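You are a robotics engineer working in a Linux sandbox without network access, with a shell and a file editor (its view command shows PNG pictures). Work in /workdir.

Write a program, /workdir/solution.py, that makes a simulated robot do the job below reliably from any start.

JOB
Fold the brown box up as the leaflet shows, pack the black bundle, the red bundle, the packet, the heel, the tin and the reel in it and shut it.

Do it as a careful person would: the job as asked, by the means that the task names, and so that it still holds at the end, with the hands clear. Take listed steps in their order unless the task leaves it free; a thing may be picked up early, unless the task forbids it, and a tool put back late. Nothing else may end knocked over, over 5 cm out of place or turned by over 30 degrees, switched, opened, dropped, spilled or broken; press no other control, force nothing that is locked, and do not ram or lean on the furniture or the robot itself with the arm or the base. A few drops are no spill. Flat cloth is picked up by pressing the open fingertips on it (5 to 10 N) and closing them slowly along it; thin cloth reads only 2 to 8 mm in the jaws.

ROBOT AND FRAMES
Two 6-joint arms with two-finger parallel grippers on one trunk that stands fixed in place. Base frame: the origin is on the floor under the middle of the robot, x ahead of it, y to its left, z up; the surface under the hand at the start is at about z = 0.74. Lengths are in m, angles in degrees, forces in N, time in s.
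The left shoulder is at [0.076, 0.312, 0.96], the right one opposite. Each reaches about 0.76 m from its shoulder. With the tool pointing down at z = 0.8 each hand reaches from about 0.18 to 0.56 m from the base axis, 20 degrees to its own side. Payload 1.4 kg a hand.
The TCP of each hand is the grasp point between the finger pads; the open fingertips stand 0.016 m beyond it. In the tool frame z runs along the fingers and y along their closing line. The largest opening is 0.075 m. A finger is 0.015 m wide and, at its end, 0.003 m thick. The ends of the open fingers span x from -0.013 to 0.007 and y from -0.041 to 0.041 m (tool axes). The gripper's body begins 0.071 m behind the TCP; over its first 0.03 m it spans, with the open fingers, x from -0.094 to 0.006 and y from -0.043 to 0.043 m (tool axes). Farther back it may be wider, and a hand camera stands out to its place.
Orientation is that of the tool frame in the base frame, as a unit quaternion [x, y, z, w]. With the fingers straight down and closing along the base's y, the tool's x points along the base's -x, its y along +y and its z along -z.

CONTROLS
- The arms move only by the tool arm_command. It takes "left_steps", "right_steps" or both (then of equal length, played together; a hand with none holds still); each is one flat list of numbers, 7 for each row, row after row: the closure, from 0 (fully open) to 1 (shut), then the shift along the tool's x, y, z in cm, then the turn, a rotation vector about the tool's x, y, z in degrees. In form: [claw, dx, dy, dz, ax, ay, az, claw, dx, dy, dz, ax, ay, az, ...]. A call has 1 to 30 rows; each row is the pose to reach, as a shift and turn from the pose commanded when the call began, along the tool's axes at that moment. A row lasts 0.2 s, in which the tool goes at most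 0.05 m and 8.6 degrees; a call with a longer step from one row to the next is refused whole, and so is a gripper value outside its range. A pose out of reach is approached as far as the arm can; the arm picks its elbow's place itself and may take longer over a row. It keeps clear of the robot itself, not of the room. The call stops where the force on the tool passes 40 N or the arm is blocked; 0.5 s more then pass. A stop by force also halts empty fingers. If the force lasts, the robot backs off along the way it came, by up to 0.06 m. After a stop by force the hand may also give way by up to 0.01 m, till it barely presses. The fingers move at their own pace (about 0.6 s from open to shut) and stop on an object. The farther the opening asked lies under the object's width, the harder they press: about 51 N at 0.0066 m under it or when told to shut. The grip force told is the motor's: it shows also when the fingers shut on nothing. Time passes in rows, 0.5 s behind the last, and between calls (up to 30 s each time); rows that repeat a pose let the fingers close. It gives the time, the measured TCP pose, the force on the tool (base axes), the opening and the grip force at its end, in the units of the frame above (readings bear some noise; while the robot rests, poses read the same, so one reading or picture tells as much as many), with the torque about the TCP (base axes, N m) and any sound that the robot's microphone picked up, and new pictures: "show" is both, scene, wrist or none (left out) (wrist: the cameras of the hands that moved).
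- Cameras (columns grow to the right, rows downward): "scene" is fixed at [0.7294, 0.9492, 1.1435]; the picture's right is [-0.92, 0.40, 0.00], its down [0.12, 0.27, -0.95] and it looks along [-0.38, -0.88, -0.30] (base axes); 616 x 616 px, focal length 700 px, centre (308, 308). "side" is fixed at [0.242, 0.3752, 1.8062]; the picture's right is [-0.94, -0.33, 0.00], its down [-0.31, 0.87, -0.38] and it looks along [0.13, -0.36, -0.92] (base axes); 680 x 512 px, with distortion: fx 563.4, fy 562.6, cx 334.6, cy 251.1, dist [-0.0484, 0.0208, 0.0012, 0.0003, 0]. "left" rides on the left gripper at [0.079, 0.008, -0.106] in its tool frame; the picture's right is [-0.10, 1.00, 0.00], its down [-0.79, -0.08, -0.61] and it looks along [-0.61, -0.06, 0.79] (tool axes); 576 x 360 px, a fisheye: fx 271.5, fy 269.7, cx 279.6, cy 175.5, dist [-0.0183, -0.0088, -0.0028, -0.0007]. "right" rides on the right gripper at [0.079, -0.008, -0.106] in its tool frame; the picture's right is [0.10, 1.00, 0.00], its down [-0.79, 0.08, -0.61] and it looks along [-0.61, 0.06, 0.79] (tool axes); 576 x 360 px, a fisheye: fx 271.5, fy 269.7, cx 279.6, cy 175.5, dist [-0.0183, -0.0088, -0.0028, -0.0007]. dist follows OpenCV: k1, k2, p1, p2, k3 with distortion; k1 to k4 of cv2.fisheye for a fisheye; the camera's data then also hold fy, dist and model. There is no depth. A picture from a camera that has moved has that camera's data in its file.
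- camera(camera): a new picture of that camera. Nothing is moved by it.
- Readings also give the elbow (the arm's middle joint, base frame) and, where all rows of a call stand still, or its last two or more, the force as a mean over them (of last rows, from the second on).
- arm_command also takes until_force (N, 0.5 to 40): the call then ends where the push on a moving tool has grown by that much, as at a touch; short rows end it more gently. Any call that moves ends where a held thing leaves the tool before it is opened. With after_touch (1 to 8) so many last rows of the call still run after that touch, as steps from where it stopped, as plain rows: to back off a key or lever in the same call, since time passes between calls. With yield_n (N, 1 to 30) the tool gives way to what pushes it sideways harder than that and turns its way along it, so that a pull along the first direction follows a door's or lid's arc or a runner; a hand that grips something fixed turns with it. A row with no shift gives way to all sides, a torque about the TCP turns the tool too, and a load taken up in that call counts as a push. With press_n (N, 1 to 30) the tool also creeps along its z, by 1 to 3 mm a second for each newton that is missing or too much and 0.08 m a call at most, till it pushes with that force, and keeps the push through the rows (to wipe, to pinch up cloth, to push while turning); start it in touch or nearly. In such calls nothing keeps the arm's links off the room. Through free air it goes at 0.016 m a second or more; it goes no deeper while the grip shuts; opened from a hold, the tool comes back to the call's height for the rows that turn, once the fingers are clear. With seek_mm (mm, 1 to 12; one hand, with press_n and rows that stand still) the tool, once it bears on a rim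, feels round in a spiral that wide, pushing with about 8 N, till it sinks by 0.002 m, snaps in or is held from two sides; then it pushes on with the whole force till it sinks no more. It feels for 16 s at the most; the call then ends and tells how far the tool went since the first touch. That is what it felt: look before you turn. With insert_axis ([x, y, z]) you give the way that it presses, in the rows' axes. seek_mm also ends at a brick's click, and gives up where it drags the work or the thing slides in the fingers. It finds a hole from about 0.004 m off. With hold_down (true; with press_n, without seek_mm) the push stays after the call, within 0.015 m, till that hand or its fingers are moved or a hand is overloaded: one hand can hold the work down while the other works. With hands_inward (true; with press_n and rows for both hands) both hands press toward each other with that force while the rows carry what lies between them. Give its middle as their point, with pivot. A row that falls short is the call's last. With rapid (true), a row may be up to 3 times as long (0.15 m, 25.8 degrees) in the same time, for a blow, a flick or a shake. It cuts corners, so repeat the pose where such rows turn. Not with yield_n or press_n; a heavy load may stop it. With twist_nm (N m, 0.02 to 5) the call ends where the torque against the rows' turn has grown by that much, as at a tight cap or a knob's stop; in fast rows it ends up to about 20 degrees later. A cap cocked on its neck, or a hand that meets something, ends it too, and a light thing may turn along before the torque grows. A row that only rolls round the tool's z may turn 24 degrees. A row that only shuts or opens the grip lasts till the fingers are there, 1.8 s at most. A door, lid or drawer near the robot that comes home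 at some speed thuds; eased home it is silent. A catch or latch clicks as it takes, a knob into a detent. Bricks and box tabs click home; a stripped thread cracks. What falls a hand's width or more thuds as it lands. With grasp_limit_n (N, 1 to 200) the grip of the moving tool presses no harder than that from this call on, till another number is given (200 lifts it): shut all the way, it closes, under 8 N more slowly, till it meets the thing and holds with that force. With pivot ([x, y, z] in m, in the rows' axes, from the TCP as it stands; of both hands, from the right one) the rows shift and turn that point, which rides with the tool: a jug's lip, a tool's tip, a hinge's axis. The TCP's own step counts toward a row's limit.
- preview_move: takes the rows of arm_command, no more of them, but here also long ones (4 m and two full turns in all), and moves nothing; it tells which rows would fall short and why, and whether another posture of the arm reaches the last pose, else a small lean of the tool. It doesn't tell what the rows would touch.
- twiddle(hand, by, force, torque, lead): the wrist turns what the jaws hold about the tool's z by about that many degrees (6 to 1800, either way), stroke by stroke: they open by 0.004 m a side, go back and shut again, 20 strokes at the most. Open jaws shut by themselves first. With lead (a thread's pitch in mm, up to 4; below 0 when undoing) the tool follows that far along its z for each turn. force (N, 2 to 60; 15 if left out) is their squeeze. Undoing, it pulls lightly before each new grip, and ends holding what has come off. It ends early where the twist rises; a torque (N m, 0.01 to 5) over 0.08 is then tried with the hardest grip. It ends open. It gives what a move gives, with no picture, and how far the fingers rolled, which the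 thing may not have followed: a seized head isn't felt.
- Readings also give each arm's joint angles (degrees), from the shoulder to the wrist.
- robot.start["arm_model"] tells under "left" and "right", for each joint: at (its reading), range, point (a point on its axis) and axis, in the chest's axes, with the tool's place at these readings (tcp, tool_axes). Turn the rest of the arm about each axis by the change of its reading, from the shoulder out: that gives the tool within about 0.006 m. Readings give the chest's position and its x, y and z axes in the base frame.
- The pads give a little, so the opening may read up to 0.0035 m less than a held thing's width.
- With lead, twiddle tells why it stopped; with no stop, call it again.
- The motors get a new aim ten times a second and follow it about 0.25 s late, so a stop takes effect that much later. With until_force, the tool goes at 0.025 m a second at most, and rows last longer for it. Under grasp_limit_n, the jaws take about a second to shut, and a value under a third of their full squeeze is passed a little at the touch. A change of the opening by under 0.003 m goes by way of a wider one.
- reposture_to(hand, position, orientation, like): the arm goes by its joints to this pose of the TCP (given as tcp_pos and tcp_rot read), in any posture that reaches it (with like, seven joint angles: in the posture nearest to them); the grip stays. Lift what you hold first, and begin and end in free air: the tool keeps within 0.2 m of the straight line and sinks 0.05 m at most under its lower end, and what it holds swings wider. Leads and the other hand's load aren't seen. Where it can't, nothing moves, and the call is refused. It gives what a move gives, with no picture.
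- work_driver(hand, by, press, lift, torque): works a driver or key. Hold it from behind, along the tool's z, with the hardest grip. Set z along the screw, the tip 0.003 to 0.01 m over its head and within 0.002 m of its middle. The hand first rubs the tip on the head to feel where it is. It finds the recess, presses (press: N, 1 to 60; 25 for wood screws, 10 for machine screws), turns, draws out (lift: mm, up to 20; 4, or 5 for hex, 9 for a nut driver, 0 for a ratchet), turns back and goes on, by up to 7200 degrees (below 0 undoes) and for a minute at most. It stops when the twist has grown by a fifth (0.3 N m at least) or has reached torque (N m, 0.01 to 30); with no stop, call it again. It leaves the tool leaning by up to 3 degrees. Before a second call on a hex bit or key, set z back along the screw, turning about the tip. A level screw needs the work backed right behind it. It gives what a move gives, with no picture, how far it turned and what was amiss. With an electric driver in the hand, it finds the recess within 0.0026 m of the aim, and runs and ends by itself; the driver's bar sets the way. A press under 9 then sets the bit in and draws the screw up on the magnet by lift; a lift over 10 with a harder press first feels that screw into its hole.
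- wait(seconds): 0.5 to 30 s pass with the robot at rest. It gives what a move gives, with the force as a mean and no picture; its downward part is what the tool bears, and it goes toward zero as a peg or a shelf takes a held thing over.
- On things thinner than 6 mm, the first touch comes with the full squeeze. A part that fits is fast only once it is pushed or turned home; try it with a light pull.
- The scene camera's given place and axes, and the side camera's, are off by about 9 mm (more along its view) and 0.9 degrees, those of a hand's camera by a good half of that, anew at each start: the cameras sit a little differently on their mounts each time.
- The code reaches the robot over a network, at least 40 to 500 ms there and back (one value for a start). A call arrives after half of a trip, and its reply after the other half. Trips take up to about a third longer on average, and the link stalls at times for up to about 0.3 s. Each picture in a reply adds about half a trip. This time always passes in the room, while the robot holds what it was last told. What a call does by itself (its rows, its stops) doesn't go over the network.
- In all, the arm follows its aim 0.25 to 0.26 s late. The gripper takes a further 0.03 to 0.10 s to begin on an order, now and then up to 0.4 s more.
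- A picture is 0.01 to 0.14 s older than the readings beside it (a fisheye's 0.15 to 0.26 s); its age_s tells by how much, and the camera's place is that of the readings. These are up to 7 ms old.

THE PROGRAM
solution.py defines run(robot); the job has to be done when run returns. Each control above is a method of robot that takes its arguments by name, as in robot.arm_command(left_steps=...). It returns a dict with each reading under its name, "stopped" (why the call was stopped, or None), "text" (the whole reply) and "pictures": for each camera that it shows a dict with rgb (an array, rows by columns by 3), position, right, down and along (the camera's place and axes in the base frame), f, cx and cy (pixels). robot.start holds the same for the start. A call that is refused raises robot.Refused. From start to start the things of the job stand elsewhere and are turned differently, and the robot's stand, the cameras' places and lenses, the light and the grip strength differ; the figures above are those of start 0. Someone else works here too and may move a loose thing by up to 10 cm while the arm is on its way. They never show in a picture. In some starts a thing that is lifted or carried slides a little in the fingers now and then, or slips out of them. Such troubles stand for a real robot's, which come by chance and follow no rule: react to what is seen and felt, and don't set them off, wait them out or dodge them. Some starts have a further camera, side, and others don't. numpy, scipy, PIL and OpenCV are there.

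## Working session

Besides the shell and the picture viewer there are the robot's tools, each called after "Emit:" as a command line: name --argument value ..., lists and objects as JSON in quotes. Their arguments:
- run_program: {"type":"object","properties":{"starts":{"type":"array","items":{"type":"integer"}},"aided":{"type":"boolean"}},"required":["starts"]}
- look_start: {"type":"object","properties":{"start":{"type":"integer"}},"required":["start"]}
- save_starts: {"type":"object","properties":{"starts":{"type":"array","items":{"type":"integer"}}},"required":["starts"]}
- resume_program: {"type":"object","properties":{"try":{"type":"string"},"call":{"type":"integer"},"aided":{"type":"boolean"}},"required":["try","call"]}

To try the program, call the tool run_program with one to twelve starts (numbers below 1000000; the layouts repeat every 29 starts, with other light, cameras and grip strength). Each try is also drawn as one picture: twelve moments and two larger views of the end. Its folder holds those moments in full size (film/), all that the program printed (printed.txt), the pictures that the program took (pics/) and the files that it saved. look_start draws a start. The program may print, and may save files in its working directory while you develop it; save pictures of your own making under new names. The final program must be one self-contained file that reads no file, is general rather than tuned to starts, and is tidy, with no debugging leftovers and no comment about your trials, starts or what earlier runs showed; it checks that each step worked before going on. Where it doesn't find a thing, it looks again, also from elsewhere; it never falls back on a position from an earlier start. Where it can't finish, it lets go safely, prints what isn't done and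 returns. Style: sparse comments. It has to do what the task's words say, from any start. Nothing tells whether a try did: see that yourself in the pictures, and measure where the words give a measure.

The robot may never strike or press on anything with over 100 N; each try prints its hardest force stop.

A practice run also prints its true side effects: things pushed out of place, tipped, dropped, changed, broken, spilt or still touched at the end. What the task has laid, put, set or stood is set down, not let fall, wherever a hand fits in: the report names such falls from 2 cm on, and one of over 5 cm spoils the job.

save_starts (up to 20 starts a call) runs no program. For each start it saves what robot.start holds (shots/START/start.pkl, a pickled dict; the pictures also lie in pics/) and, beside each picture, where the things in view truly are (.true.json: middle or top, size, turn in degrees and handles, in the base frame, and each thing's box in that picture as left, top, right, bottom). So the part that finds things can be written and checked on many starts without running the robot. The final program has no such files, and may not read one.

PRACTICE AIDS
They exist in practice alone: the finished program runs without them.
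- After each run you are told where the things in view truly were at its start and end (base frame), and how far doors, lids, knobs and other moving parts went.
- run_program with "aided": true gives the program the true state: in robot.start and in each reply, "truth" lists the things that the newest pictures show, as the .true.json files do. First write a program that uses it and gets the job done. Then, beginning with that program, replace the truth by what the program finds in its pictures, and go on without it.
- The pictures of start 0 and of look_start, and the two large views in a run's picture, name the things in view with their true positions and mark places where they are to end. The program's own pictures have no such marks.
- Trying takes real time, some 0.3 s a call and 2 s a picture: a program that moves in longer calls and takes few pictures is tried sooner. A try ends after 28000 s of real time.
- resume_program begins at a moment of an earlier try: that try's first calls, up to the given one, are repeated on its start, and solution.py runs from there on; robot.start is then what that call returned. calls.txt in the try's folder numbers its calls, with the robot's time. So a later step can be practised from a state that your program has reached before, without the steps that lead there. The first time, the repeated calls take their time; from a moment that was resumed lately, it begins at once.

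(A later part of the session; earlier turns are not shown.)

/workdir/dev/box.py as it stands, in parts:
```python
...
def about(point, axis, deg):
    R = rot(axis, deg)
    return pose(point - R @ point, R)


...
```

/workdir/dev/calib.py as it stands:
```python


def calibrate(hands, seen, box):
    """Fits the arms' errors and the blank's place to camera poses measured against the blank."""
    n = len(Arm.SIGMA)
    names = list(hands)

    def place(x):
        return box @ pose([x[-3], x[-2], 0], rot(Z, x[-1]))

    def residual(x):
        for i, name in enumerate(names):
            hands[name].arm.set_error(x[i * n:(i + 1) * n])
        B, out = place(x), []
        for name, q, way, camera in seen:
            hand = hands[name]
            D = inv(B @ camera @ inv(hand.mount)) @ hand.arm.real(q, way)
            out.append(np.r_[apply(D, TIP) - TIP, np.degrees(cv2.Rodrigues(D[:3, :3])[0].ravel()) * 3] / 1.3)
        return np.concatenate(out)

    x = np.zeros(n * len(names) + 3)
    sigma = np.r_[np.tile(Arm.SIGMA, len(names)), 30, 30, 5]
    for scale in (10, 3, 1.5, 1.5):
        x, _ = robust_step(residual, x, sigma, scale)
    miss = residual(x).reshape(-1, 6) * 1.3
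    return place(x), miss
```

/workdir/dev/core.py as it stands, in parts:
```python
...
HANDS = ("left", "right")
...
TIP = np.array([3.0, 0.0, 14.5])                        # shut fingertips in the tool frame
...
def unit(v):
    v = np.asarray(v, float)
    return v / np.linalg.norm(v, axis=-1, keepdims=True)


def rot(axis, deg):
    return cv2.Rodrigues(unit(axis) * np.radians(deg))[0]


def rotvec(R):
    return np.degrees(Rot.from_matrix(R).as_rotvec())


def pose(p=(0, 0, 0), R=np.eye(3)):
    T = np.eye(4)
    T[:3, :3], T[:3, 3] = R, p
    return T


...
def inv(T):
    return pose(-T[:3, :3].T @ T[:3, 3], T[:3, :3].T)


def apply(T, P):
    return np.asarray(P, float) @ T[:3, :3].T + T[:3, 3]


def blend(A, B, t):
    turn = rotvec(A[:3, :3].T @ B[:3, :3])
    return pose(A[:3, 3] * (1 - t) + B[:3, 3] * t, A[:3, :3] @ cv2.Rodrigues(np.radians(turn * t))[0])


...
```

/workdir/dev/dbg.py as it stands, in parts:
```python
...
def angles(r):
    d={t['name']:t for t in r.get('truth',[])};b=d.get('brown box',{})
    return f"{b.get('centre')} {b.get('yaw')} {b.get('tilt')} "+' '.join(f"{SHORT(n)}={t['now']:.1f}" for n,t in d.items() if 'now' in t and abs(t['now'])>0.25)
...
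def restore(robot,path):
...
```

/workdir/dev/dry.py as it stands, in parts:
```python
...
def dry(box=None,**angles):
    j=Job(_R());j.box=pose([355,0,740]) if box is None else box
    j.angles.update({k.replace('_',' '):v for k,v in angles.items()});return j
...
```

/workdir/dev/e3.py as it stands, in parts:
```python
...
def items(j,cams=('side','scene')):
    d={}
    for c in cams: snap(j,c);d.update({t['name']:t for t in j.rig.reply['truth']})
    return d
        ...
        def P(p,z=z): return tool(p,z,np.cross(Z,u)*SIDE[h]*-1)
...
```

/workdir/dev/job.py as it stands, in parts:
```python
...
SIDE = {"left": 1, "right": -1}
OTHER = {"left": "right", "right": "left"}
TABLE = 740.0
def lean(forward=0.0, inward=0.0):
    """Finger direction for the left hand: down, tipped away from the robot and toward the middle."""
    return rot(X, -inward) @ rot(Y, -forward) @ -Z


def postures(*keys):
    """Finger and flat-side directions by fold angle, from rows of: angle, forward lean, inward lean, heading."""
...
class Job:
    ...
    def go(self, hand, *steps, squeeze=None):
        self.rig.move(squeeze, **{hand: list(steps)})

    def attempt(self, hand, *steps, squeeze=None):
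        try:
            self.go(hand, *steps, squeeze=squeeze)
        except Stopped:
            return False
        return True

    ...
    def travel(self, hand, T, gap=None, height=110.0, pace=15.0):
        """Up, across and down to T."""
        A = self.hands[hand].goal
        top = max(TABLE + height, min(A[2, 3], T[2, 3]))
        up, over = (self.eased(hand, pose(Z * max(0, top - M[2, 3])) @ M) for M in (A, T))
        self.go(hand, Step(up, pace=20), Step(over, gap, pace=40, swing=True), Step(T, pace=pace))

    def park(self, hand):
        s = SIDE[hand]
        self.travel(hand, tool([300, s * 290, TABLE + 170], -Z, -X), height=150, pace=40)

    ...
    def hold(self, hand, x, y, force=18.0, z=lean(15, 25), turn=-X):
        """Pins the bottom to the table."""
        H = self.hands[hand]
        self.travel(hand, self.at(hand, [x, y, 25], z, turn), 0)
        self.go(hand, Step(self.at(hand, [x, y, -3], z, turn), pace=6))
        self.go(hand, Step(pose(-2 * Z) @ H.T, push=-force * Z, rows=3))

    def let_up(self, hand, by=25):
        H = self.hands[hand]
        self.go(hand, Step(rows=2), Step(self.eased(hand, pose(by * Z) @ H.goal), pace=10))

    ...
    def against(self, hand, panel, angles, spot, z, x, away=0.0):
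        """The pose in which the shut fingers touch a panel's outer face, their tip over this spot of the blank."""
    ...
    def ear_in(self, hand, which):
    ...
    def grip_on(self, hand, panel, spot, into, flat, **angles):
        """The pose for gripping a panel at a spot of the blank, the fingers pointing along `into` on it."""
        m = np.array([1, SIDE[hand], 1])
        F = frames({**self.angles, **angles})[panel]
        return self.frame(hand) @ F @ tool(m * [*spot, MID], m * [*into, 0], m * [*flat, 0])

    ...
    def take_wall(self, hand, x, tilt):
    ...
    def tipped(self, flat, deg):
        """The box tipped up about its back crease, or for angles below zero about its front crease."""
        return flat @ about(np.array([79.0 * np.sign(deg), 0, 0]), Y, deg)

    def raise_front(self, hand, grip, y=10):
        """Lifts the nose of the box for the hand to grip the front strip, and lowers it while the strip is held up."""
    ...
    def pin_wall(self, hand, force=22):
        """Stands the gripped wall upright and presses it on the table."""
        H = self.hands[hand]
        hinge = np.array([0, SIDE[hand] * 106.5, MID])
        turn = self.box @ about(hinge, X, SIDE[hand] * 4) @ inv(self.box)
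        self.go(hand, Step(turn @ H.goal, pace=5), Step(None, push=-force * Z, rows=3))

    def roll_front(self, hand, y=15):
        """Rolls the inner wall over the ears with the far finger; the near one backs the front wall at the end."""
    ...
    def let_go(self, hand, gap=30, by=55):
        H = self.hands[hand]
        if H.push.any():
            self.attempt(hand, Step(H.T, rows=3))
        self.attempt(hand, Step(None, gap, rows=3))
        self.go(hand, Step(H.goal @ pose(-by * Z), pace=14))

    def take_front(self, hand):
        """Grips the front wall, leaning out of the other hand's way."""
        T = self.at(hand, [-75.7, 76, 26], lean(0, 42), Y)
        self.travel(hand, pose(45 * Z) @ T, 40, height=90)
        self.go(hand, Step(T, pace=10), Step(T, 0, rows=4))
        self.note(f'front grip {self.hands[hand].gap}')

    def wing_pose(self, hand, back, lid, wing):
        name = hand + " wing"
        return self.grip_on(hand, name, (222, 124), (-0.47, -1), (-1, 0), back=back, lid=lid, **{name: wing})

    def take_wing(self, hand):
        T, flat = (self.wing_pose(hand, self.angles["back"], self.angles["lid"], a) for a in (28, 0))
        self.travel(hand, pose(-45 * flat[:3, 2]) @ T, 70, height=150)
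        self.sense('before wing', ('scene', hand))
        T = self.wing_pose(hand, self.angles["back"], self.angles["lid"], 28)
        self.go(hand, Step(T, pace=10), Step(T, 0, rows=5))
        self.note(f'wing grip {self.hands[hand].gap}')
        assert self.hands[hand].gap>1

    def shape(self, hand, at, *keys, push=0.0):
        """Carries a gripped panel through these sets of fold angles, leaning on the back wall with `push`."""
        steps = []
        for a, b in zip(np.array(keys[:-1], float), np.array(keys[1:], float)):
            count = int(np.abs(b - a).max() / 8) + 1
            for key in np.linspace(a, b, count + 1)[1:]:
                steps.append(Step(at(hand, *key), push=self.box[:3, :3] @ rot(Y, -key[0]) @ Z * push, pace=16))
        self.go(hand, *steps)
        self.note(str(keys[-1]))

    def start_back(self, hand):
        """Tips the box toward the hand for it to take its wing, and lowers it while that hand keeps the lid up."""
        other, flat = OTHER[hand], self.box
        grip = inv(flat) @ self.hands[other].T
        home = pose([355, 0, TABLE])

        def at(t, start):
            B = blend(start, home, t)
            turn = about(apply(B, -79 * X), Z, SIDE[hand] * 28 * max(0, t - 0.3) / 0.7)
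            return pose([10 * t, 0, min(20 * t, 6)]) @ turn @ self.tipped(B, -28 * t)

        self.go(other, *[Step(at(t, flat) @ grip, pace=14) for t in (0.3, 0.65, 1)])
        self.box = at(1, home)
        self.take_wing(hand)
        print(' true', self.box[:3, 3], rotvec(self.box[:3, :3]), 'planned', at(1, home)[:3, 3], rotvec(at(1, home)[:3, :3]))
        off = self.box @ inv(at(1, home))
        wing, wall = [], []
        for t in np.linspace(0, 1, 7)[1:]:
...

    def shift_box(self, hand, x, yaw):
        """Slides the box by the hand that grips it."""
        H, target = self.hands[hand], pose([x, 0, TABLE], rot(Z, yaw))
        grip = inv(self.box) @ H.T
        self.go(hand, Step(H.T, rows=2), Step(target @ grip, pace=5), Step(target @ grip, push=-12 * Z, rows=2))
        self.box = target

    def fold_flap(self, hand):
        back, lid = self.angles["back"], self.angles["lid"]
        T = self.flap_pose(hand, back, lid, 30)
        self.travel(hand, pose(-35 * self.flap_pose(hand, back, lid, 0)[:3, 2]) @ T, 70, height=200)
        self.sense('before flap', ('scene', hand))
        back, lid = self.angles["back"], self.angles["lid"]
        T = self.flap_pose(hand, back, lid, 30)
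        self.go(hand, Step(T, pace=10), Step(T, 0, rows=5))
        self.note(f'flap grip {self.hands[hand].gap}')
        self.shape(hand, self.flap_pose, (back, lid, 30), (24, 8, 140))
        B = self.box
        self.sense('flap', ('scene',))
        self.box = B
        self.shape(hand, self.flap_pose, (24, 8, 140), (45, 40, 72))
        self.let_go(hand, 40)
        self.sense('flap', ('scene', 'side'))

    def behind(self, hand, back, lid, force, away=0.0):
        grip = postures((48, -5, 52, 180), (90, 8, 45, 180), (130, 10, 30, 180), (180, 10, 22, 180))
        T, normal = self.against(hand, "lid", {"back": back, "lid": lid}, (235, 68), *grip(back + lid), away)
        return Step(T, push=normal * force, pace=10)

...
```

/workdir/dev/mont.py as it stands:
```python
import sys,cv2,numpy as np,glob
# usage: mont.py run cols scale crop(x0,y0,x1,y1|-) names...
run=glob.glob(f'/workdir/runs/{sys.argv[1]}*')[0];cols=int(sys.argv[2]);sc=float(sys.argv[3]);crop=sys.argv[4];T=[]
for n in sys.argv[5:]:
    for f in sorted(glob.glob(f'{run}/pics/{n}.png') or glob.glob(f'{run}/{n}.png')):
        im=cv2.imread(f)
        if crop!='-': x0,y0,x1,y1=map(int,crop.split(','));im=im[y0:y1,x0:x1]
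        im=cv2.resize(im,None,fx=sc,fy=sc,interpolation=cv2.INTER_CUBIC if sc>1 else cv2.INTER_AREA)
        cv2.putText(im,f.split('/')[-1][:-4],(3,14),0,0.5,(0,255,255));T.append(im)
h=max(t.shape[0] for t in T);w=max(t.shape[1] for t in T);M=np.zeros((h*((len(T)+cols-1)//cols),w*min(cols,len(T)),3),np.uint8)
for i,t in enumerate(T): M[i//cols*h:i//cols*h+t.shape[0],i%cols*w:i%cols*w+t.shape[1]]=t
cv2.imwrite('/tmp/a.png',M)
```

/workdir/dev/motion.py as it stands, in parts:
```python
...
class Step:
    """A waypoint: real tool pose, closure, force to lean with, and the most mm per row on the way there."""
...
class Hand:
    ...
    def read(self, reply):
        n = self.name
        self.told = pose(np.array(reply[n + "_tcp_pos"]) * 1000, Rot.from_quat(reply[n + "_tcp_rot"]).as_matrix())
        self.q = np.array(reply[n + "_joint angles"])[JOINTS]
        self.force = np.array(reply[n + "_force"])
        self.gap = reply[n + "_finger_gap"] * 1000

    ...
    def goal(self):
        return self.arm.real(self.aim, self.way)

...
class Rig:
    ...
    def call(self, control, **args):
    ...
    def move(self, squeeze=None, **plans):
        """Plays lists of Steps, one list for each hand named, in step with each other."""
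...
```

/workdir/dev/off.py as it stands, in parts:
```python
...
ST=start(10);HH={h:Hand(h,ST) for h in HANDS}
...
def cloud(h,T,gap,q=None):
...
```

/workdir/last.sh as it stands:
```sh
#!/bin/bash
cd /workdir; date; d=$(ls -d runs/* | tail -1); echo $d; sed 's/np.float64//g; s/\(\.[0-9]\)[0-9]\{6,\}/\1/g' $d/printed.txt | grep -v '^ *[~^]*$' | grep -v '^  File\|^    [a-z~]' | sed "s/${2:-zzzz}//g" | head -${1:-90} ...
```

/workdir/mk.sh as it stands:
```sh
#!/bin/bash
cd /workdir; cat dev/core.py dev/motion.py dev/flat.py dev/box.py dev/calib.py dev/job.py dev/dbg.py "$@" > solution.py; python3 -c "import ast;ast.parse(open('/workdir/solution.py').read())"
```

```bash
cd /workdir && cp dev/job.py dev/job_v63.py && python3 - <<'E'
s=open('dev/job.py').read()
a=s.index("    def wing_pose(");b=s.index("    def shift_box(")
new='''    def wing_pose(self, hand, back, lid, wing):
        name = hand + " wing"
        return self.grip_on(hand, name, (244, 128), (-0.6, -1), (-1, 0), back=back, lid=lid, **{name: wing})

    def flap_pose(self, hand, back, lid, flap):
        return self.grip_on(hand, "flap", (299, 30), (-1, -0.5), (0, 1), back=back, lid=lid, flap=flap)

    def take_edge(self, hand, at, height):
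        """Grips a wing or the flap, with the jaws turned a little the way it is to fold."""
        def poses():
            return (at(hand, self.angles["back"], self.angles["lid"], a) for a in (28, 0))

        T, flat = poses()
        self.travel(hand, pose(-40 * flat[:3, 2]) @ T, 70, height=height)
        self.sense('before edge', ('scene', hand))
        T, flat = poses()
        self.go(hand, Step(T, pace=10), Step(T, 0, rows=5))
        self.note(f'edge grip {self.hands[hand].gap}')
        assert self.hands[hand].gap > 1

    def placed(self, hand, x, y, yaw):
        return pose([x, SIDE[hand] * y, TABLE], rot(Z, SIDE[hand] * yaw))

    def state(self, hand):
        """Place and yaw of the box, mirrored for the right hand, and the angles of its back wall and lid."""
        B, s = self.box, SIDE[hand]
        return B[0, 3], s * B[1, 3], s * np.degrees(np.arctan2(B[1, 0], B[0, 0])), self.angles["back"], self.angles["lid"]

    def carry(self, hand, at, *keys):
        """Leads the box by a gripped panel through these states, each with that panel's own angle."""
        steps = []
        for a, b in zip(np.array(keys[:-1], float), np.array(keys[1:], float)):
            for key in np.linspace(a, b, int(np.abs(b - a).max() / 8) + 2)[1:]:
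                self.box = self.placed(hand, *key[:3])
                steps.append(Step(at(hand, *key[3:]), pace=16))
        self.go(hand, *steps)
        self.note(str(keys[-1]))

    def back_up(self, hand):
        """The other hand tips the box for this one to take its wing, and lowers it while the lid is drawn upright."""
        other, flat = OTHER[hand], self.box
        grip = inv(flat) @ self.hands[other].T
        home = pose([355, 0, TABLE])

        def at(yaw, tip, start=home):
            turn = about(apply(start, -79 * X), Z, SIDE[hand] * yaw)
            return pose([yaw / 3, 0, min(tip / 2, 6)]) @ turn @ self.tipped(start, -tip)

        self.go(other, *[Step(at(34 * max(0, t - 0.3) / 0.7, 30 * t, blend(flat, home, t)) @ grip, pace=14)
                         for t in (0.3, 0.65, 1)])
        self.box = at(34, 30)
        self.take_edge(hand, self.wing_pose, 150)
        off = self.box @ inv(at(34, 30))
        wing, wall = [], []
        for t, back, lid, force in zip((0.2, 0.4, 0.6, 0.8, 1, 1, 1, 1), (14, 28, 42, 56, 70, 85, 98, 108),
                                       (-2, -4, -6, -8, -10, -13, -16, -18), (1.3, 2, 2.4, 2.7, 3, 4, 5, 5.5)):
            B = at(34 - 14 * back / 108, 30 * (1 - t))
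            self.box = blend(off @ B, B, t)
            push = self.box[:3, :3] @ rot(Y, -back) @ Z * force
            wing.append(Step(self.wing_pose(hand, back, lid, 28), push=push, pace=16))
            wall.append(Step(B @ grip, push=-push - 14 * t * t * Z, pace=16))
        self.rig.move(**{hand: wing, other: wall})
        peek(self)
        self.rig.move(**{hand: [Step(self.wing_pose(hand, 60, 0, 28), pace=16)], other: [Step(B @ grip, push=-5 * Z)]})
        self.angles.update(back=60, lid=0)

    def fold_wing(self, hand, lid):
        self.carry(hand, self.wing_pose, (*self.state(hand), 28), (345, 0, 5, 45, lid, 50), (340, 0, -20, 45, 45, 120),
                   (340, 0, -35, 45, 55, 166))
        peek(self)
        self.carry(hand, self.wing_pose, (340, 0, -35, 45, 55, 166), (340, 0, -25, 42, 36, 120), (340, 0, -20, 40, 32, 90))
        self.let_go(hand, 40)
        self.sense('wing', ('scene', 'side', hand))

    def fold_flap(self, hand):
        self.take_edge(hand, self.flap_pose, 200)
        self.carry(hand, self.flap_pose, (*self.state(hand), 28), (345, 0, 10, 24, 12, 140))
        peek(self)
        self.carry(hand, self.flap_pose, (345, 0, 10, 24, 12, 140), (350, 0, 0, 38, 30, 74))
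        self.let_go(hand, 40)
        self.sense('flap', ('scene', 'side'))

'''
c=s.index("    def fold_flap(");
tail='''    def behind(self, hand, back, lid, force, away=0.0, down=0.0):
        """The shut fingers on the outside of the lid, close to its crease."""
        grip = postures((48, -5, 52, 180), (90, 8, 45, 180), (130, 8, 32, 180), (180, 6, 22, 180))
        T, normal = self.against(hand, "lid", {"back": back, "lid": lid}, (156, 55), *grip(back + lid), away)
        return Step(T, push=unit(normal - down * Z) * force, pace=10)

    def push_lid(self, hand, *keys):
        self.go(hand, *[self.behind(hand, *key) for a, b in zip(keys[:-1], keys[1:]) for key in np.linspace(a, b, 5)[1:]])

    def on_flap(self, hand, lid, flap, force, away=0.0):
        T, normal = self.against(hand, "flap", {"back": 88, "lid": lid, "flap": flap}, (303, 10), lean(22, 20), Y, away)
        return Step(T, push=normal * force, pace=8)
'''
s=s[:a]+new+s[b:c]+tail
open('dev/job.py','w').write(s)
E
cat > dev/e4.py <<'E'
def peek(j,cams=('scene',)):
    B=j.box;A=dict(j.angles);j.sense('',cams);j.box=B;j.true=j.angles;j.angles=A
    for h,H in j.hands.items():
        if H.T[2,3]>900 and abs(H.T[1,3])>250: continue
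        print('     ',h,'off',H.tip-apply(H.goal,TIP),rotvec(H.T[:3,:3]@H.goal[:3,:3].T),'F',H.force,'push',H.push)
def ears(j):
    j.hold('left',112,30,15,lean(15,22))
    for w in ('front','back'): j.ear_in('right',w)
    j.let_up('left',60);j.park('left');j.hold('right',112,30,15,lean(15,22));j.sense('',('side','left'))
    for w in ('front','back'): j.ear_in('left',w)
    j.let_up('right',60);j.park('left');j.sense('',('side','scene','left','right'));j.save('c')
def front(j):
    g=j.grip=j.take_wall('right',26,8)
    j.raise_front('left',g);j.pin_wall('right');j.sense('pinned',('side',))
    j.roll_front('left');j.sense('',('side','scene','left'));j.save('e')
def lid(j):
    j.take_front('left');j.let_go('right');j.sense('',('side',))
    j.back_up('right');j.let_go('left',40);j.park('left')
    j.fold_wing('right',62);j.park('right')
    j.take_edge('left',j.wing_pose,170);j.fold_wing('left',45);j.park('left')
    j.fold_flap('right');j.park('right');j.sense('',('side','scene'))
def shut(j):
    j.take_front('right');j.shift_box('right',362,15);j.let_go('right',40);j.sense('',('side','scene'))
    z=lean(24,12);P=lambda h:j.at('right',[-77,-40,h],z,Y)
    j.travel('right',P(70),0,height=110);j.go('right',Step(P(52),pace=6),Step(P(51),push=-16*Z,rows=3))
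    b,l=j.angles['back'],j.angles['lid'];T=j.behind('left',b,l,0,12).T
    j.travel('left',T@pose(-75*Z),0,height=150);j.go('left',Step(T,pace=12));j.note('behind')
    keys=[(b,l,1,0,0),(65,l+4,2.5,0,0),(90,40,5,0,0),(91,48,7,0,0.1),(91,56,8,0,0.3)]
    for k0,k1 in zip(keys[:-1],keys[1:]):
        path=[j.behind('left',*k) for k in np.linspace(k0,k1,5)[1:]]
        j.rig.move(left=path,right=[Step(P(51),push=-16*Z-st.push*[0.6,0.6,0]) for st in path]);print(k1);peek(j,('scene','side'))
    j.push_lid('left',keys[-1],(91,58,9,0,1));j.go('right',Step(rows=2),Step(j.at('right',[-118,-10,85],lean(22,20),Y),pace=12));peek(j,('scene','side'))
    f=j.true['flap']
    seq=[(64,f,0,9),(66,f+12,2,9.5),(68,98,4,10),(70,108,5,10),(74,108,5,10),(78,106,4.5,10),(81,102,4,10)]
    for l,f,F,G in seq:
        try: j.rig.move(left=[j.behind('left',91,l,G,0,0.3)],right=[j.on_flap('right',l,f,F)])
        except Stopped: pass
        print((l,f,F,G));peek(j,('scene','side'))
    j.go('right',Step(rows=2),Step(j.at('right',[-105,0,95],lean(15,20),Y),pace=12));peek(j,('scene','side'))
    j.go('right',Step(j.at('right',[-50,0,95],lean(10,20),Y),pace=12))
    for f in (3,8,16):
        j.attempt('right',Step(j.at('right',[-50,0,53],lean(10,20),Y),0,push=-f*Z,pace=6,rows=3));print('press',f);peek(j,('scene','side'))
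    j.let_up('left',50);j.park('left');j.sense('L off',('scene','side'))
    j.let_up('right',60);j.sense('end',('scene','side','right'));j.park('right');j.rig.call('wait',seconds=20);j.sense('end',('scene','side'))
def run(robot):
    j=restore(robot,'030*/b');j.rig.reply=robot.start;j.sense('',('side','scene','left','right'))
    ears(j);front(j);lid(j);j.save('h');shut(j)
E
cat > /tmp/v.py <<'E'
exec(open('/workdir/dev/off.py').read());exec(open('/workdir/dev/dry.py').read());exec(open('/workdir/dev/e4.py').read())
def peek(j,c=()): j.true=j.angles
j=dry(left_side=90,right_side=90,front=90,top=90,inner=90,left_front_ear=90,right_front_ear=90,left_back_ear=90,right_back_ear=90)
for h in HANDS: j.park(h)
j.take_front('left');print('back_up');j.back_up('right');j.let_go('left',40);j.park('left')
print('wing R');j.fold_wing('right',62);j.angles.update(back=36,lid=28);j.park('right')
print('wing L');j.take_edge('left',j.wing_pose,170);j.fold_wing('left',45);j.park('left')
print('flap');j.fold_flap('right');j.park('right');j.angles.update(back=25,lid=25,flap=71)
print('shut');shut(j)
E
python3 /tmp/v.py
```

```text
   travel<park ['left'] lroom=8
back_up
   back_up ['left'] lcam-table=35
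   back_up ['right', 'left'] lcam-table=38
wing R
wing L
flap
   carry<fold_flap ['right'] rroom=5
shut
   travel<shut ['right'] rbody-PLATE=33
   shut ['right'] rbody-PLATE=21
   shut ['left'] lbody-table=23
   shut ['left', 'right'] rbody-PLATE=21
(65, 29, 2.5, 0, 0)
   shut ['left', 'right'] rbody-PLATE=21 apart=23
(90, 40, 5, 0, 0)
   shut ['left', 'right'] rbody-PLATE=21 apart=18
(91, 48, 7, 0, 0.1)
   shut ['left', 'right'] rbody-PLATE=21 apart=15
(91, 56, 8, 0, 0.3)
   push_lid<shut ['left'] apart=14
   shut ['right'] rbody-PLATE=21 apart=14
(64, 71, 0, 9)
(66, 83, 2, 9.5)
(68, 98, 4, 10)
   shut ['left', 'right'] apart=37
(70, 108, 5, 10)
   shut ['left', 'right'] apart=32
(74, 108, 5, 10)
   shut ['left', 'right'] apart=28
(78, 106, 4.5, 10)
   shut ['left', 'right'] apart=25
(81, 102, 4, 10)
   shut ['right'] apart=25
   shut ['right'] apart=26
   shut ['right'] apart=13
press 3
   shut ['right'] apart=13
press 8
   shut ['right'] apart=13
press 16
   let_up<shut ['left'] apart=13
   travel<park<shut ['left'] apart=27
```

```bash
cd /workdir && sed -i 's/(130, 8, 32, 180), (180, 6, 22, 180))/(130, 4, 42, 180), (180, 0, 36, 180))/' dev/job.py && sed -i "s/\[-77,-40,h\]/[-77,-25,h]/; s/z=lean(24,12)/z=lean(22,18)/; s/\[-50,0,95\]/[-50,25,95]/; s/\[-50,0,53\]/[-50,25,53]/" dev/e4.py && python3 /tmp/v.py | tail -24 && ./mk.sh dev/e4.py
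```

```text
   carry<fold_flap ['right'] rroom=5
shut
   shut ['right'] rbody-PLATE=30
   shut ['left'] lbody-table=23
   shut ['left', 'right'] rbody-PLATE=30
(65, 29, 2.5, 0, 0)
   shut ['left', 'right'] rbody-PLATE=30 apart=36
(90, 40, 5, 0, 0)
   shut ['left', 'right'] rbody-PLATE=30 apart=33
(91, 48, 7, 0, 0.1)
   shut ['left', 'right'] rbody-PLATE=30 apart=31
(91, 56, 8, 0, 0.3)
   push_lid<shut ['left'] apart=31
   shut ['right'] rbody-PLATE=30 apart=31
(64, 71, 0, 9)
(66, 83, 2, 9.5)
(68, 98, 4, 10)
(70, 108, 5, 10)
(74, 108, 5, 10)
(78, 106, 4.5, 10)
(81, 102, 4, 10)
press 3
press 8
press 16
```

Emit:
resume_program --try "030_start10" --call 59 --aided true

```text
start 10: the program crashed; ended at 344 s after 124 calls; force stops 0; side effects: none; picture: runs/064_start10/film.png
truly, at the start (base frame, m): brown box middle [0.392, 0.04, 0.741], turned -90.0 degrees; black bundle middle [0.257, 0.29, 0.75], turned 21.0 degrees; brown box inside top [0.393, 0.04, 0.743], turned -90.0 degrees; red bundle middle [0.434, -0.251, 0.75], turned -116.0 degrees; packet middle [0.478, 0.25, 0.751], turned 163.0 degrees; heel middle [0.68, -0.226, 0.751], turned 73.0 degrees; tin middle [0.585, -0.205, 0.75], turned -2.0 degrees; reel middle [0.565, 0.24, 0.755], turned 147.0 degrees; yellow duster middle [0.373, -0.577, 0.74]; pink sock middle [0.64, -0.682, 0.743]; brown box left front ear middle [0.287, 0.172, 0.741], turned to -0.0 degrees (shut 90.0, open 0.0); brown box left side middle [0.392, 0.171, 0.741], turned to 0.0 degrees (shut 90.0, open 0.0)
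truly, at the end (base frame, m): brown box middle [0.656, 0.061, 0.741], turned 168.0 degrees; black bundle middle [0.257, 0.29, 0.75], turned 21.0 degrees; brown box inside top [0.656, 0.059, 0.743], turned 168.0 degrees; red bundle middle [0.434, -0.251, 0.75], turned -116.0 degrees; packet middle [0.478, 0.25, 0.751], turned 163.0 degrees; heel middle [0.68, -0.226, 0.751], turned 73.0 degrees; tin middle [0.585, -0.205, 0.75], turned -2.0 degrees; reel middle [0.565, 0.24, 0.755], turned 147.0 degrees; brown box right lid wing middle [0.499, -0.093, 0.811], turned to -1.3 degrees (shut 90.0, open 0.0); brown box lid flap middle [0.6, -0.193, 0.862], turned to 1.1 degrees (shut 90.0, open 0.0); yellow duster middle [0.373, -0.577, 0.74]; brown box right side middle [0.553, 0.084, 0.766], turned to 91.4 degrees (shut 90.0, open 0.0); brown box lid middle [0.617, -0.117, 0.81], turned to -0.5 degrees (shut 90.0, open 0.0); brown box right back ear middle [0.564, 0.005, 0.765], turned to 91.8 degrees (shut 90.0, open 0.0); brown box wall top middle [0.673, 0.135, 0.791], turned to 82.7 degrees (shut 90.0, open 0.0); brown box front wall middle [0.673, 0.138, 0.766], turned to 89.5 degrees (shut 90.0, open 0.0)
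truly, parts that move: brown box left front ear turns from 90 (shut) to 0 (open) degrees: -0 at the start, -1 to 140.6 on the way, 89.6 at the end; brown box left side turns from 90 (shut) to 0 (open) degrees: 0 at the start, 0 to 91.6 on the way, 89 at the end; brown box front wall turns from 90 (shut) to 0 (open) degrees: 0 at the start, 0 to 90.6 on the way, 89.5 at the end; brown box back wall turns from 90 (shut) to 0 (open) degrees: 0 at the start, 0 to 86.3 on the way, 34 at the end; brown box wall top turns from 90 (shut) to 0 (open) degrees: -0 at the start, -0 to 97.3 on the way, 82.7 at the end; brown box left back ear turns from 90 (shut) to 0 (open) degrees: -1 at the start, -1 to 169.2 on the way, 88.8 at the end; brown box right side turns from 90 (shut) to 0 (open) degrees: 72.2 at the start, 60.3 to 91.5 on the way, 91.4 at the end; brown box inner wall turns from 90 (shut) to 0 (open) degrees: -0 at the start, -0 to 110.6 on the way, 96.4 at the end
ide=89.0 lflap=1.1 lid=2.7
      left off [ 14.1 -13.   -0.7] [-3.7 -4.1 -1.5] F [0.1 3.  9. ] push [  4.9  -1.8 -12.3]
      right off [  3.1 -10.7   4.3] [-2.6 -1.9 -1. ] F [ 4.4 -4.7  2.1] push [-4.9  1.8 -1.7]
#173 (340, 0, -35, 45, 55, 166) [0.651, 0.0, 0.755] 151.0 7 Rlwing=14.6 lflap=1.1 lid=6.8 Rbear=91.9 Rside=91.5 bwall=72.3 walltop=82.7
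#174  [0.651, 0.0, 0.755] 151.0 7 Rlwing=14.6 lflap=1.1 lid=6.8 Rbear=91.9 Rside=91.5 bwall=72.3 walltop=82.7
      right off [ 9.6  1.9 10.6] [ 0.2 -2.4  0.4] F [-0.1 -1.8  1. ] push [0. 0. 0.]
   OFF 175 right 47 mm 10.2 deg [ 29.4  23.4  95.7  14.1 100.5   9.6] [ 1.7 -1.   4.1]
   OFF 176 right 46 mm 9.4 deg [29.3 23.4 95.9 13.9 99.4  8.2] [2.1 0.3 3.7]
   OFF 177 right 45 mm 9.4 deg [29.3 23.4 96.  13.9 99.2  8.2] [1.4 0.3 3. ]
#177 (340, 0, -20, 40, 32, 90) [0.645, 0.009, 0.753] 175.0 6 Rlwing=-21.2 lflap=1.1 lid=9.3 Rbear=91.9 Rside=91.4 bwall=86.3 walltop=82.7 innerwall=96.4
#182 wing [0.656, 0.061, 0.741] 168.0 0 Rlwing=-1.3 lflap=1.1 lid=-0.5 Rbear=91.8 Rside=91.4 bwall=34.0 Lbear=88.8
Traceback (most recent call last):
  File "solution.py", line 1147, in run
    ears(j);front(j);lid(j);j.save('h');shut(j)
                     ~~~^^^
  File "solution.py", line 1120, in lid
    j.take_edge('left',j.wing_pose,170);j.fold_wing('left',45);j.park('left')
    ~~~~~~~~~~~^^^^^^^^^^^^^^^^^^^^^^^^
  File "solution.py", line 912, in take_edge
    self.travel(hand, pose(-40 * flat[:3, 2]) @ T, 70, height=height)
    ~~~~~~~~~~~^^^^^^^^^^^^^^^^^^^^^^^^^^^^^^^^^^^^^^^^^^^^^^^^^^^^^^
  File "solution.py", line 623, in travel
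    self.go(hand, Step(up, pace=20), Step(over, gap, pace=40, swing=True), Step(T, pace=pace))
    ~~~~~~~^^^^^^^^^^^^^^^^^^^^^^^^^^^^^^^^^^^^^^^^^^^^^^^^^^^^^^^^^^^^^^^^^^^^^^^^^^^^^^^^^^^
  File "solution.py", line 599, in go
    self.rig.move(squeeze, **{hand: list(steps)})
    ~~~~~~~~~~~~~^^^^^^^^^^^^^^^^^^^^^^^^^^^^^^^^
  File "solution.py", line 373, in move
    tracks[n] += self.hands[n].rows(plan[i])
                 ~~~~~~~~~~~~~~~~~~^^^^^^^^^
  File "solution.py", line 330, in rows
    raise Failed(f"the {self.name} arm cannot reach {B[:3, 3].round()} {q.round()} {room}")
<run_path>.Failed: the left arm cannot reach [ 773. -201.  910.] [  5.   8. 107.  64.  90.   0.] -99.0
```

```bash
cd /workdir && ./last.sh 300 ' \(Lfear\|Rfear\|Rbear\|Lbear\|Rside\|Lside\|innerwall\|walltop\|fwall\)=[0-9.]*' | sed -n '/saved e/,$p' | head -30; python3 dev/mont.py 064 3 0.7 - '19[0-9]_*' '20[0-9]_*' '21[0-9]_*'
```

```text
== saved e at call 152
#154 front grip 8.7 [0.36, -0.003, 0.741] -93.0 0
#158  [0.36, -0.003, 0.742] -93.0 0
   OFF 159 left 4 mm 10.0 deg [ 27.4  24.7 141.9 -11.3  43.6 -89.1] [0.  1.7 7.3]
   OFF 160 left 3 mm 8.5 deg [ 27.   25.  141.9 -11.3  43.1 -91. ] [-0.3  0.7  6.5]
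   OFF 161 left 3 mm 8.4 deg [ 27.   25.  141.8 -11.3  43.1 -91.2] [1.3 1.4 5.5]
#164 before edge back~-2 lid~1 [0.356, -0.041, 0.782] -121.0 29 Rlwing=1.4
#165 edge grip 1.9 [0.354, -0.042, 0.781] -121.0 29 Rlwing=27.8 lflap=1.1 lid=-2.4
#167  back~94 [0.371, -0.04, 0.746] -112.0 3 Rlwing=28.9 lflap=1.1 lid=2.7
      left off [ 14.1 -13.   -0.7] [-3.7 -4.1 -1.5] F [0.1 3.  9. ] push [  4.9  -1.8 -12.3]
      right off [  3.1 -10.7   4.3] [-2.6 -1.9 -1. ] F [ 4.4 -4.7  2.1] push [-4.9  1.8 -1.7]
#173 (340, 0, -35, 45, 55, 166) [0.651, 0.0, 0.755] 151.0 7 Rlwing=14.6 lflap=1.1 lid=6.8 bwall=72.3
#174  [0.651, 0.0, 0.755] 151.0 7 Rlwing=14.6 lflap=1.1 lid=6.8 bwall=72.3
      right off [ 9.6  1.9 10.6] [ 0.2 -2.4  0.4] F [-0.1 -1.8  1. ] push [0. 0. 0.]
   OFF 175 right 47 mm 10.2 deg [ 29.4  23.4  95.7  14.1 100.5   9.6] [ 1.7 -1.   4.1]
   OFF 176 right 46 mm 9.4 deg [29.3 23.4 95.9 13.9 99.4  8.2] [2.1 0.3 3.7]
   OFF 177 right 45 mm 9.4 deg [29.3 23.4 96.  13.9 99.2  8.2] [1.4 0.3 3. ]
#177 (340, 0, -20, 40, 32, 90) [0.645, 0.009, 0.753] 175.0 6 Rlwing=-21.2 lflap=1.1 lid=9.3 bwall=86.3
#182 wing [0.656, 0.061, 0.741] 168.0 0 Rlwing=-1.3 lflap=1.1 lid=-0.5 bwall=34.0
Traceback (most recent call last):
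<run_path>.Failed: the left arm cannot reach [ 773. -201.  910.] [  5.   8. 107.  64.  90.   0.] -99.0
```

View /tmp/a.png

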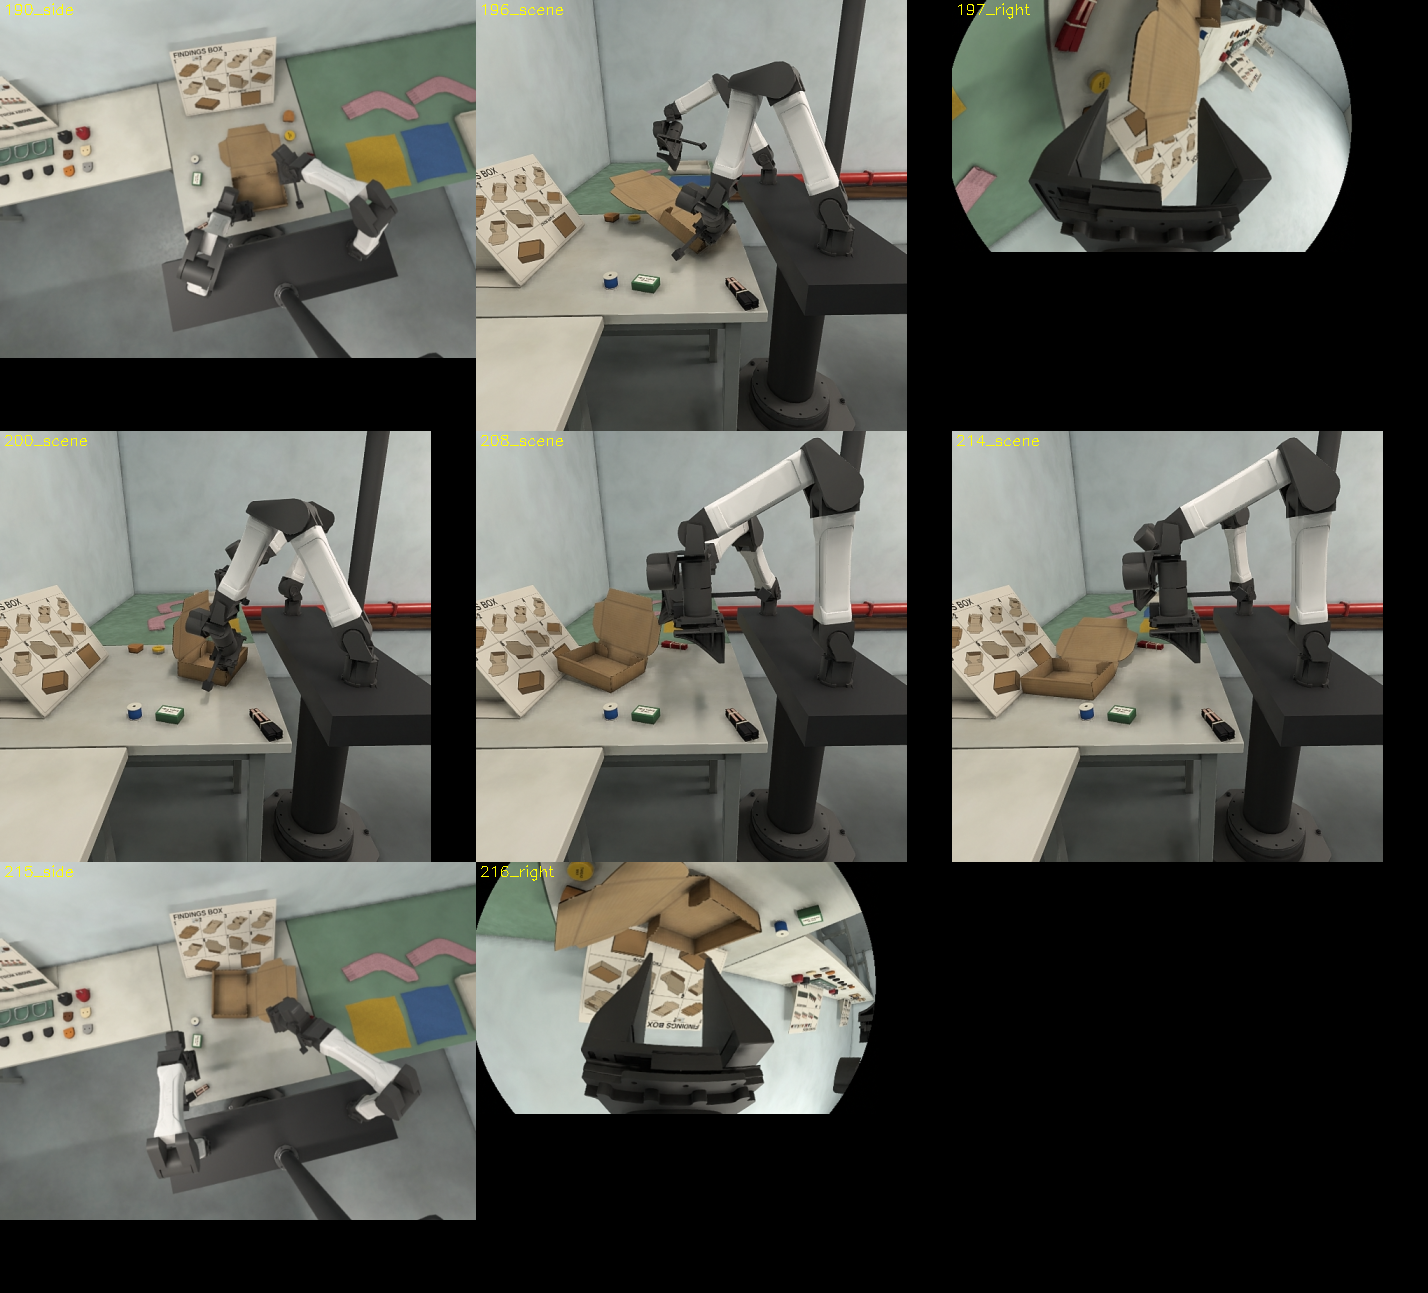

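```bash
cd /workdir
python3 - <<'E'
s=open('dev/job.py').read()
a=s.index("    def carry(");b=s.index("    def back_up(")
s=s[:a]+'''    def carry(self, hand, at, *keys):
        """Leads a gripped panel through these states and angles, while the other hand leads the box."""
        steps, holds = [], []
        for a, b in zip(np.array(keys[:-1], float), np.array(keys[1:], float)):
            for key in np.linspace(a, b, int(np.abs(b - a).max() / 8) + 2)[1:]:
                self.box = self.placed(hand, *key[:3])
                steps.append(Step(at(hand, *key[3:]), pace=16))
                holds.append(Step(self.box @ self.grip, push=-4 * Z, pace=16))
        self.rig.move(**{hand: steps, OTHER[hand]: holds})
        self.note(str(keys[-1]))

'''+s[b:]
s=s.replace('''        self.note(f'front grip {self.hands[hand].gap}')
''','''        self.note(f'front grip {self.hands[hand].gap}')
        self.sense()
        self.grip = inv(self.box) @ self.hands[hand].T
''')
s=s.replace('''        other, flat = OTHER[hand], self.box
        grip = inv(flat) @ self.hands[other].T
        home = pose([355, 0, TABLE])

        def at(yaw''','''        other, flat, grip = OTHER[hand], self.box, self.grip
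        home = pose([355, 0, TABLE])

        def at(yaw''')
s=s.replace("push=-push - 14 * t * t * Z","push=-push / 2 - 14 * t * t * Z")
s=s.replace("(345, 0, 5, 45, lid, 50), (340, 0, -20, 45, 45, 120),","(350, 0, 0, 45, lid, 50), (350, 0, -20, 45, 45, 120),").replace("(340, 0, -35","(350, 0, -35").replace("(340, 0, -25, 42, 36, 120), (340, 0, -20, 40, 32, 90))","(350, 0, -25, 42, 36, 120), (350, 0, -10, 40, 32, 90))")
s=s.replace("(350, 0, 0, 38, 30, 74))","(360, 0, 12, 38, 30, 74))")
s=s.replace('''    def fold_flap(self, hand):
''','''    def fold_flap(self, hand):
        self.shift_box(OTHER[hand], 345, 10)
        self.sense('',('scene','side'))
''')
s=s.replace('''        grip = inv(self.box) @ H.T
        self.go(hand, Step(H.T, rows=2), Step(target @ grip, pace=5), Step(target @ grip, push=-12 * Z, rows=2))''','''        self.go(hand, Step(H.T, rows=2), Step(target @ self.grip, pace=7), Step(target @ self.grip, push=-4 * Z, rows=2))''')
open('dev/job.py','w').write(s)
s=open('dev/e4.py').read()
a=s.index("def lid(j)");b=s.index("    z=lean(22")
s=s[:a]+'''def lid(j):
    j.take_front('left');j.let_go('right');j.sense('',('side',))
    j.back_up('right');j.fold_wing('right',62);j.park('right');j.shift_box('left',355,0);j.let_go('left',40);j.park('left');j.sense('',('side','scene'))
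    j.take_front('right');j.shift_box('right',350,12);j.sense('',('side','scene'))
    j.take_edge('left',j.wing_pose,170);j.fold_wing('left',45);j.park('left')
    j.fold_flap('left');j.park('left');j.sense('',('side','scene'))
def shut(j):
    j.shift_box('right',362,15);j.let_go('right',40);j.sense('',('side','scene'))
'''+s[b:]
open('dev/e4.py','w').write(s)
E
cat > /tmp/v.py <<'E'
exec(open('/workdir/dev/off.py').read());exec(open('/workdir/dev/dry.py').read());exec(open('/workdir/dev/e4.py').read())
def peek(j,c=()): j.true=j.angles
j=dry(left_side=90,right_side=90,front=90,top=90,inner=90,left_front_ear=90,right_front_ear=90,left_back_ear=90,right_back_ear=90)
for h in HANDS: j.park(h)
def sense(s,tag='',c=()):
    if tag=='wing': s.angles.update(back=36,lid=28)
Job.sense=sense
lid(j)
E
python3 /tmp/v.py
```

```text
   travel<park ['left'] lroom=8
   back_up<lid ['left'] lcam-table=35
   back_up<lid ['right', 'left'] lcam-table=38
   carry<fold_wing<lid ['right', 'left'] lfinger-PLATE=31 lbody-PLATE=6 lcam-PLATE=0 apart=14
   carry<fold_wing<lid ['right', 'left'] lfinger-PLATE=33 lbody-PLATE=8 lcam-PLATE=0 apart=15
   carry<fold_wing<lid ['left', 'right'] rfinger-PLATE=31 rbody-PLATE=6 rcam-PLATE=0 apart=14
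   carry<fold_wing<lid ['left', 'right'] rfinger-PLATE=33 rbody-PLATE=8 rcam-PLATE=0 apart=15Traceback (most recent call last):
  File "/tmp/v.py", line 8, in <module>
    lid(j)
    ~~~^^^
  File "<string>", line 21, in lid
  File "<string>", line 978, in fold_flap
  File "<string>", line 914, in take_edge
  File "<string>", line 623, in travel
  File "<string>", line 599, in go
  File "<string>", line 373, in move
  File "<string>", line 11, in _rows2
  File "<string>", line 330, in rows
Failed: the left arm cannot reach [531.  85. 973.] [ 22.  64.   7.  93.  68. -57.] -99.0
```

```bash
cd /workdir && cat > /tmp/w.py <<'E'
exec(open('/workdir/dev/off.py').read())
class _R: start=ST
j=Job(_R())
def plate(C): return min(np.linalg.norm(np.maximum(np.abs(P-[40,0,830])-[120,420,30],0),axis=1).min() for P in C.values())
for ln in (42,55):
 for x in (370,390,410):
  for y in (-60,0):
   for yaw in (20,28,36):
    j.box=B=pose([x,y,740],rot(Z,yaw));s=''
    Ch,_,rh=cloud('left',j.at('left',[-75.7,76,26],lean(0,ln),Y),9)
    for lid in (45,55,65):
        Cw,_,rw=cloud('right',j.wing_pose('right',45,lid,165),2)
        s+=f' | {rw:3.0f} apart {cKDTree(np.concatenate(list(Ch.values()))).query(np.concatenate(list(Cw.values())))[0].min():3.0f}'
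    print(ln,x,y,yaw,f'holder room {rh:.0f} plate {plate(Ch):.0f} camz {Ch["cam"][:,2].min()-740:.0f}',s)
E
python3 /tmp/w.py
```

```text
42 370 -60 20 holder room 34 plate 32 camz 44  |   5 apart  66 |  12 apart  25 |   7 apart   3
42 370 -60 28 holder room 35 plate 5 camz 44  |  20 apart  73 |  26 apart  32 |  23 apart   3
42 370 -60 36 holder room 38 plate 0 camz 44  |  30 apart  73 |  28 apart  43 |  27 apart   3
42 370 0 20 holder room 24 plate 32 camz 44  | -99 apart  62 |  -0 apart  25 |  -6 apart   6
42 370 0 28 holder room 24 plate 5 camz 44  | -99 apart  70 |  16 apart  27 |  12 apart   2
42 370 0 36 holder room 26 plate 0 camz 44  |  12 apart  73 |  27 apart  37 |  24 apart   3
42 390 -60 20 holder room 38 plate 52 camz 44  |   3 apart  65 |  16 apart  25 |  12 apart   1
42 390 -60 28 holder room 38 plate 25 camz 44  |  20 apart  73 |  27 apart  30 |  24 apart   2
42 390 -60 36 holder room 41 plate 2 camz 44  |  30 apart  73 |  29 apart  40 |  28 apart   4
42 390 0 20 holder room 28 plate 52 camz 44  | -99 apart  61 |  -1 apart  26 |  -2 apart   7
42 390 0 28 holder room 27 plate 25 camz 44  | -99 apart  65 |  20 apart  25 |  17 apart   3
42 390 0 36 holder room 29 plate 2 camz 44  |  -1 apart  62 |  27 apart  34 |  25 apart   2
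42 410 -60 20 holder room 41 plate 72 camz 44  |  -3 apart  63 |  19 apart  25 |  16 apart   4
42 410 -60 28 holder room 41 plate 45 camz 44  |  18 apart  71 |  27 apart  28 |  25 apart   3
42 410 -60 36 holder room 43 plate 22 camz 44  |  31 apart  73 |  30 apart  37 |  29 apart   4
42 410 0 20 holder room 32 plate 72 camz 44  | -99 apart  58 |  -6 apart  27 |   3 apart   8
42 410 0 28 holder room 31 plate 45 camz 44  | -99 apart  57 |  20 apart  25 |  21 apart   3
42 410 0 36 holder room 32 plate 22 camz 44  | -99 apart  51 |  28 apart  31 |  26 apart   4
55 370 -60 20 holder room 23 plate 37 camz 8  |   5 apart  73 |  12 apart  56 |   7 apart  33
55 370 -60 28 holder room 24 plate 14 camz 8  |  20 apart  73 |  26 apart  56 |  23 apart  35
55 370 -60 36 holder room 26 plate 8 camz 8  |  30 apart  73 |  28 apart  56 |  27 apart  40
55 370 0 20 holder room 14 plate 37 camz 8  | -99 apart  73 |  -0 apart  56 |  -6 apart  33
55 370 0 28 holder room 13 plate 14 camz 8  | -99 apart  73 |  16 apart  56 |  12 apart  33
55 370 0 36 holder room 14 plate 8 camz 8  |  12 apart  73 |  27 apart  56 |  24 apart  37
55 390 -60 20 holder room 26 plate 57 camz 8  |   3 apart  73 |  16 apart  56 |  12 apart  33
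55 390 -60 28 holder room 27 plate 32 camz 8  |  20 apart  73 |  27 apart  56 |  24 apart  35
55 390 -60 36 holder room 29 plate 12 camz 8  |  30 apart  73 |  29 apart  56 |  28 apart  39
55 390 0 20 holder room 17 plate 57 camz 8  | -99 apart  73 |  -1 apart  56 |  -2 apart  33
55 390 0 28 holder room 16 plate 32 camz 8  | -99 apart  73 |  20 apart  56 |  17 apart  33
55 390 0 36 holder room 17 plate 12 camz 8  |  -1 apart  73 |  27 apart  56 |  25 apart  36
55 410 -60 20 holder room 30 plate 71 camz 8  |  -3 apart  73 |  19 apart  56 |  16 apart  33
55 410 -60 28 holder room 30 plate 51 camz 8  |  18 apart  73 |  27 apart  56 |  25 apart  34
55 410 -60 36 holder room 31 plate 30 camz 8  |  31 apart  73 |  30 apart  56 |  29 apart  37
55 410 0 20 holder room 22 plate 73 camz 8  | -99 apart  73 |  -6 apart  56 |   3 apart  32
55 410 0 28 holder room 20 plate 51 camz 8  | -99 apart  73 |  20 apart  56 |  21 apart  33
55 410 0 36 holder room 20 plate 30 camz 8  | -99 apart  73 |  28 apart  56 |  26 apart  35
```

```bash
cd /workdir && python3 - <<'E'
s=open('dev/job.py').read()
s=s.replace("(350, 0, 0, 45, lid, 50), (350, 0, -20, 45, 45, 120),","(360, 0, 0, 45, lid, 50), (385, 10, -18, 45, 45, 120),").replace("(350, 0, -35, 45, 55, 166)","(400, 20, -30, 45, 52, 166)").replace("(350, 0, -25, 42, 36, 120), (350, 0, -10, 40, 32, 90))","(380, 10, -18, 42, 36, 120), (360, 0, -5, 40, 32, 90))")
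s=s.replace("self.shift_box(OTHER[hand], 345, 10)","self.shift_box(OTHER[hand], 335, 25)").replace("(345, 0, 10, 24, 12, 140)","(345, 0, 15, 24, 12, 140)")
open('dev/job.py','w').write(s)
E
python3 /tmp/v.py && ./mk.sh dev/e4.py
```

```text
   travel<park ['left'] lroom=8
   back_up<lid ['left'] lcam-table=35
   back_up<lid ['right', 'left'] lcam-table=38
   carry<fold_wing<lid ['right', 'left'] lcam-PLATE=27 apart=14
   carry<fold_wing<lid ['right', 'left'] lcam-PLATE=35 apart=15
   carry<fold_wing<lid ['left', 'right'] rcam-PLATE=27 apart=14
   carry<fold_wing<lid ['left', 'right'] rcam-PLATE=35 apart=15
   carry<fold_flap<lid ['left', 'right'] lroom=4
```

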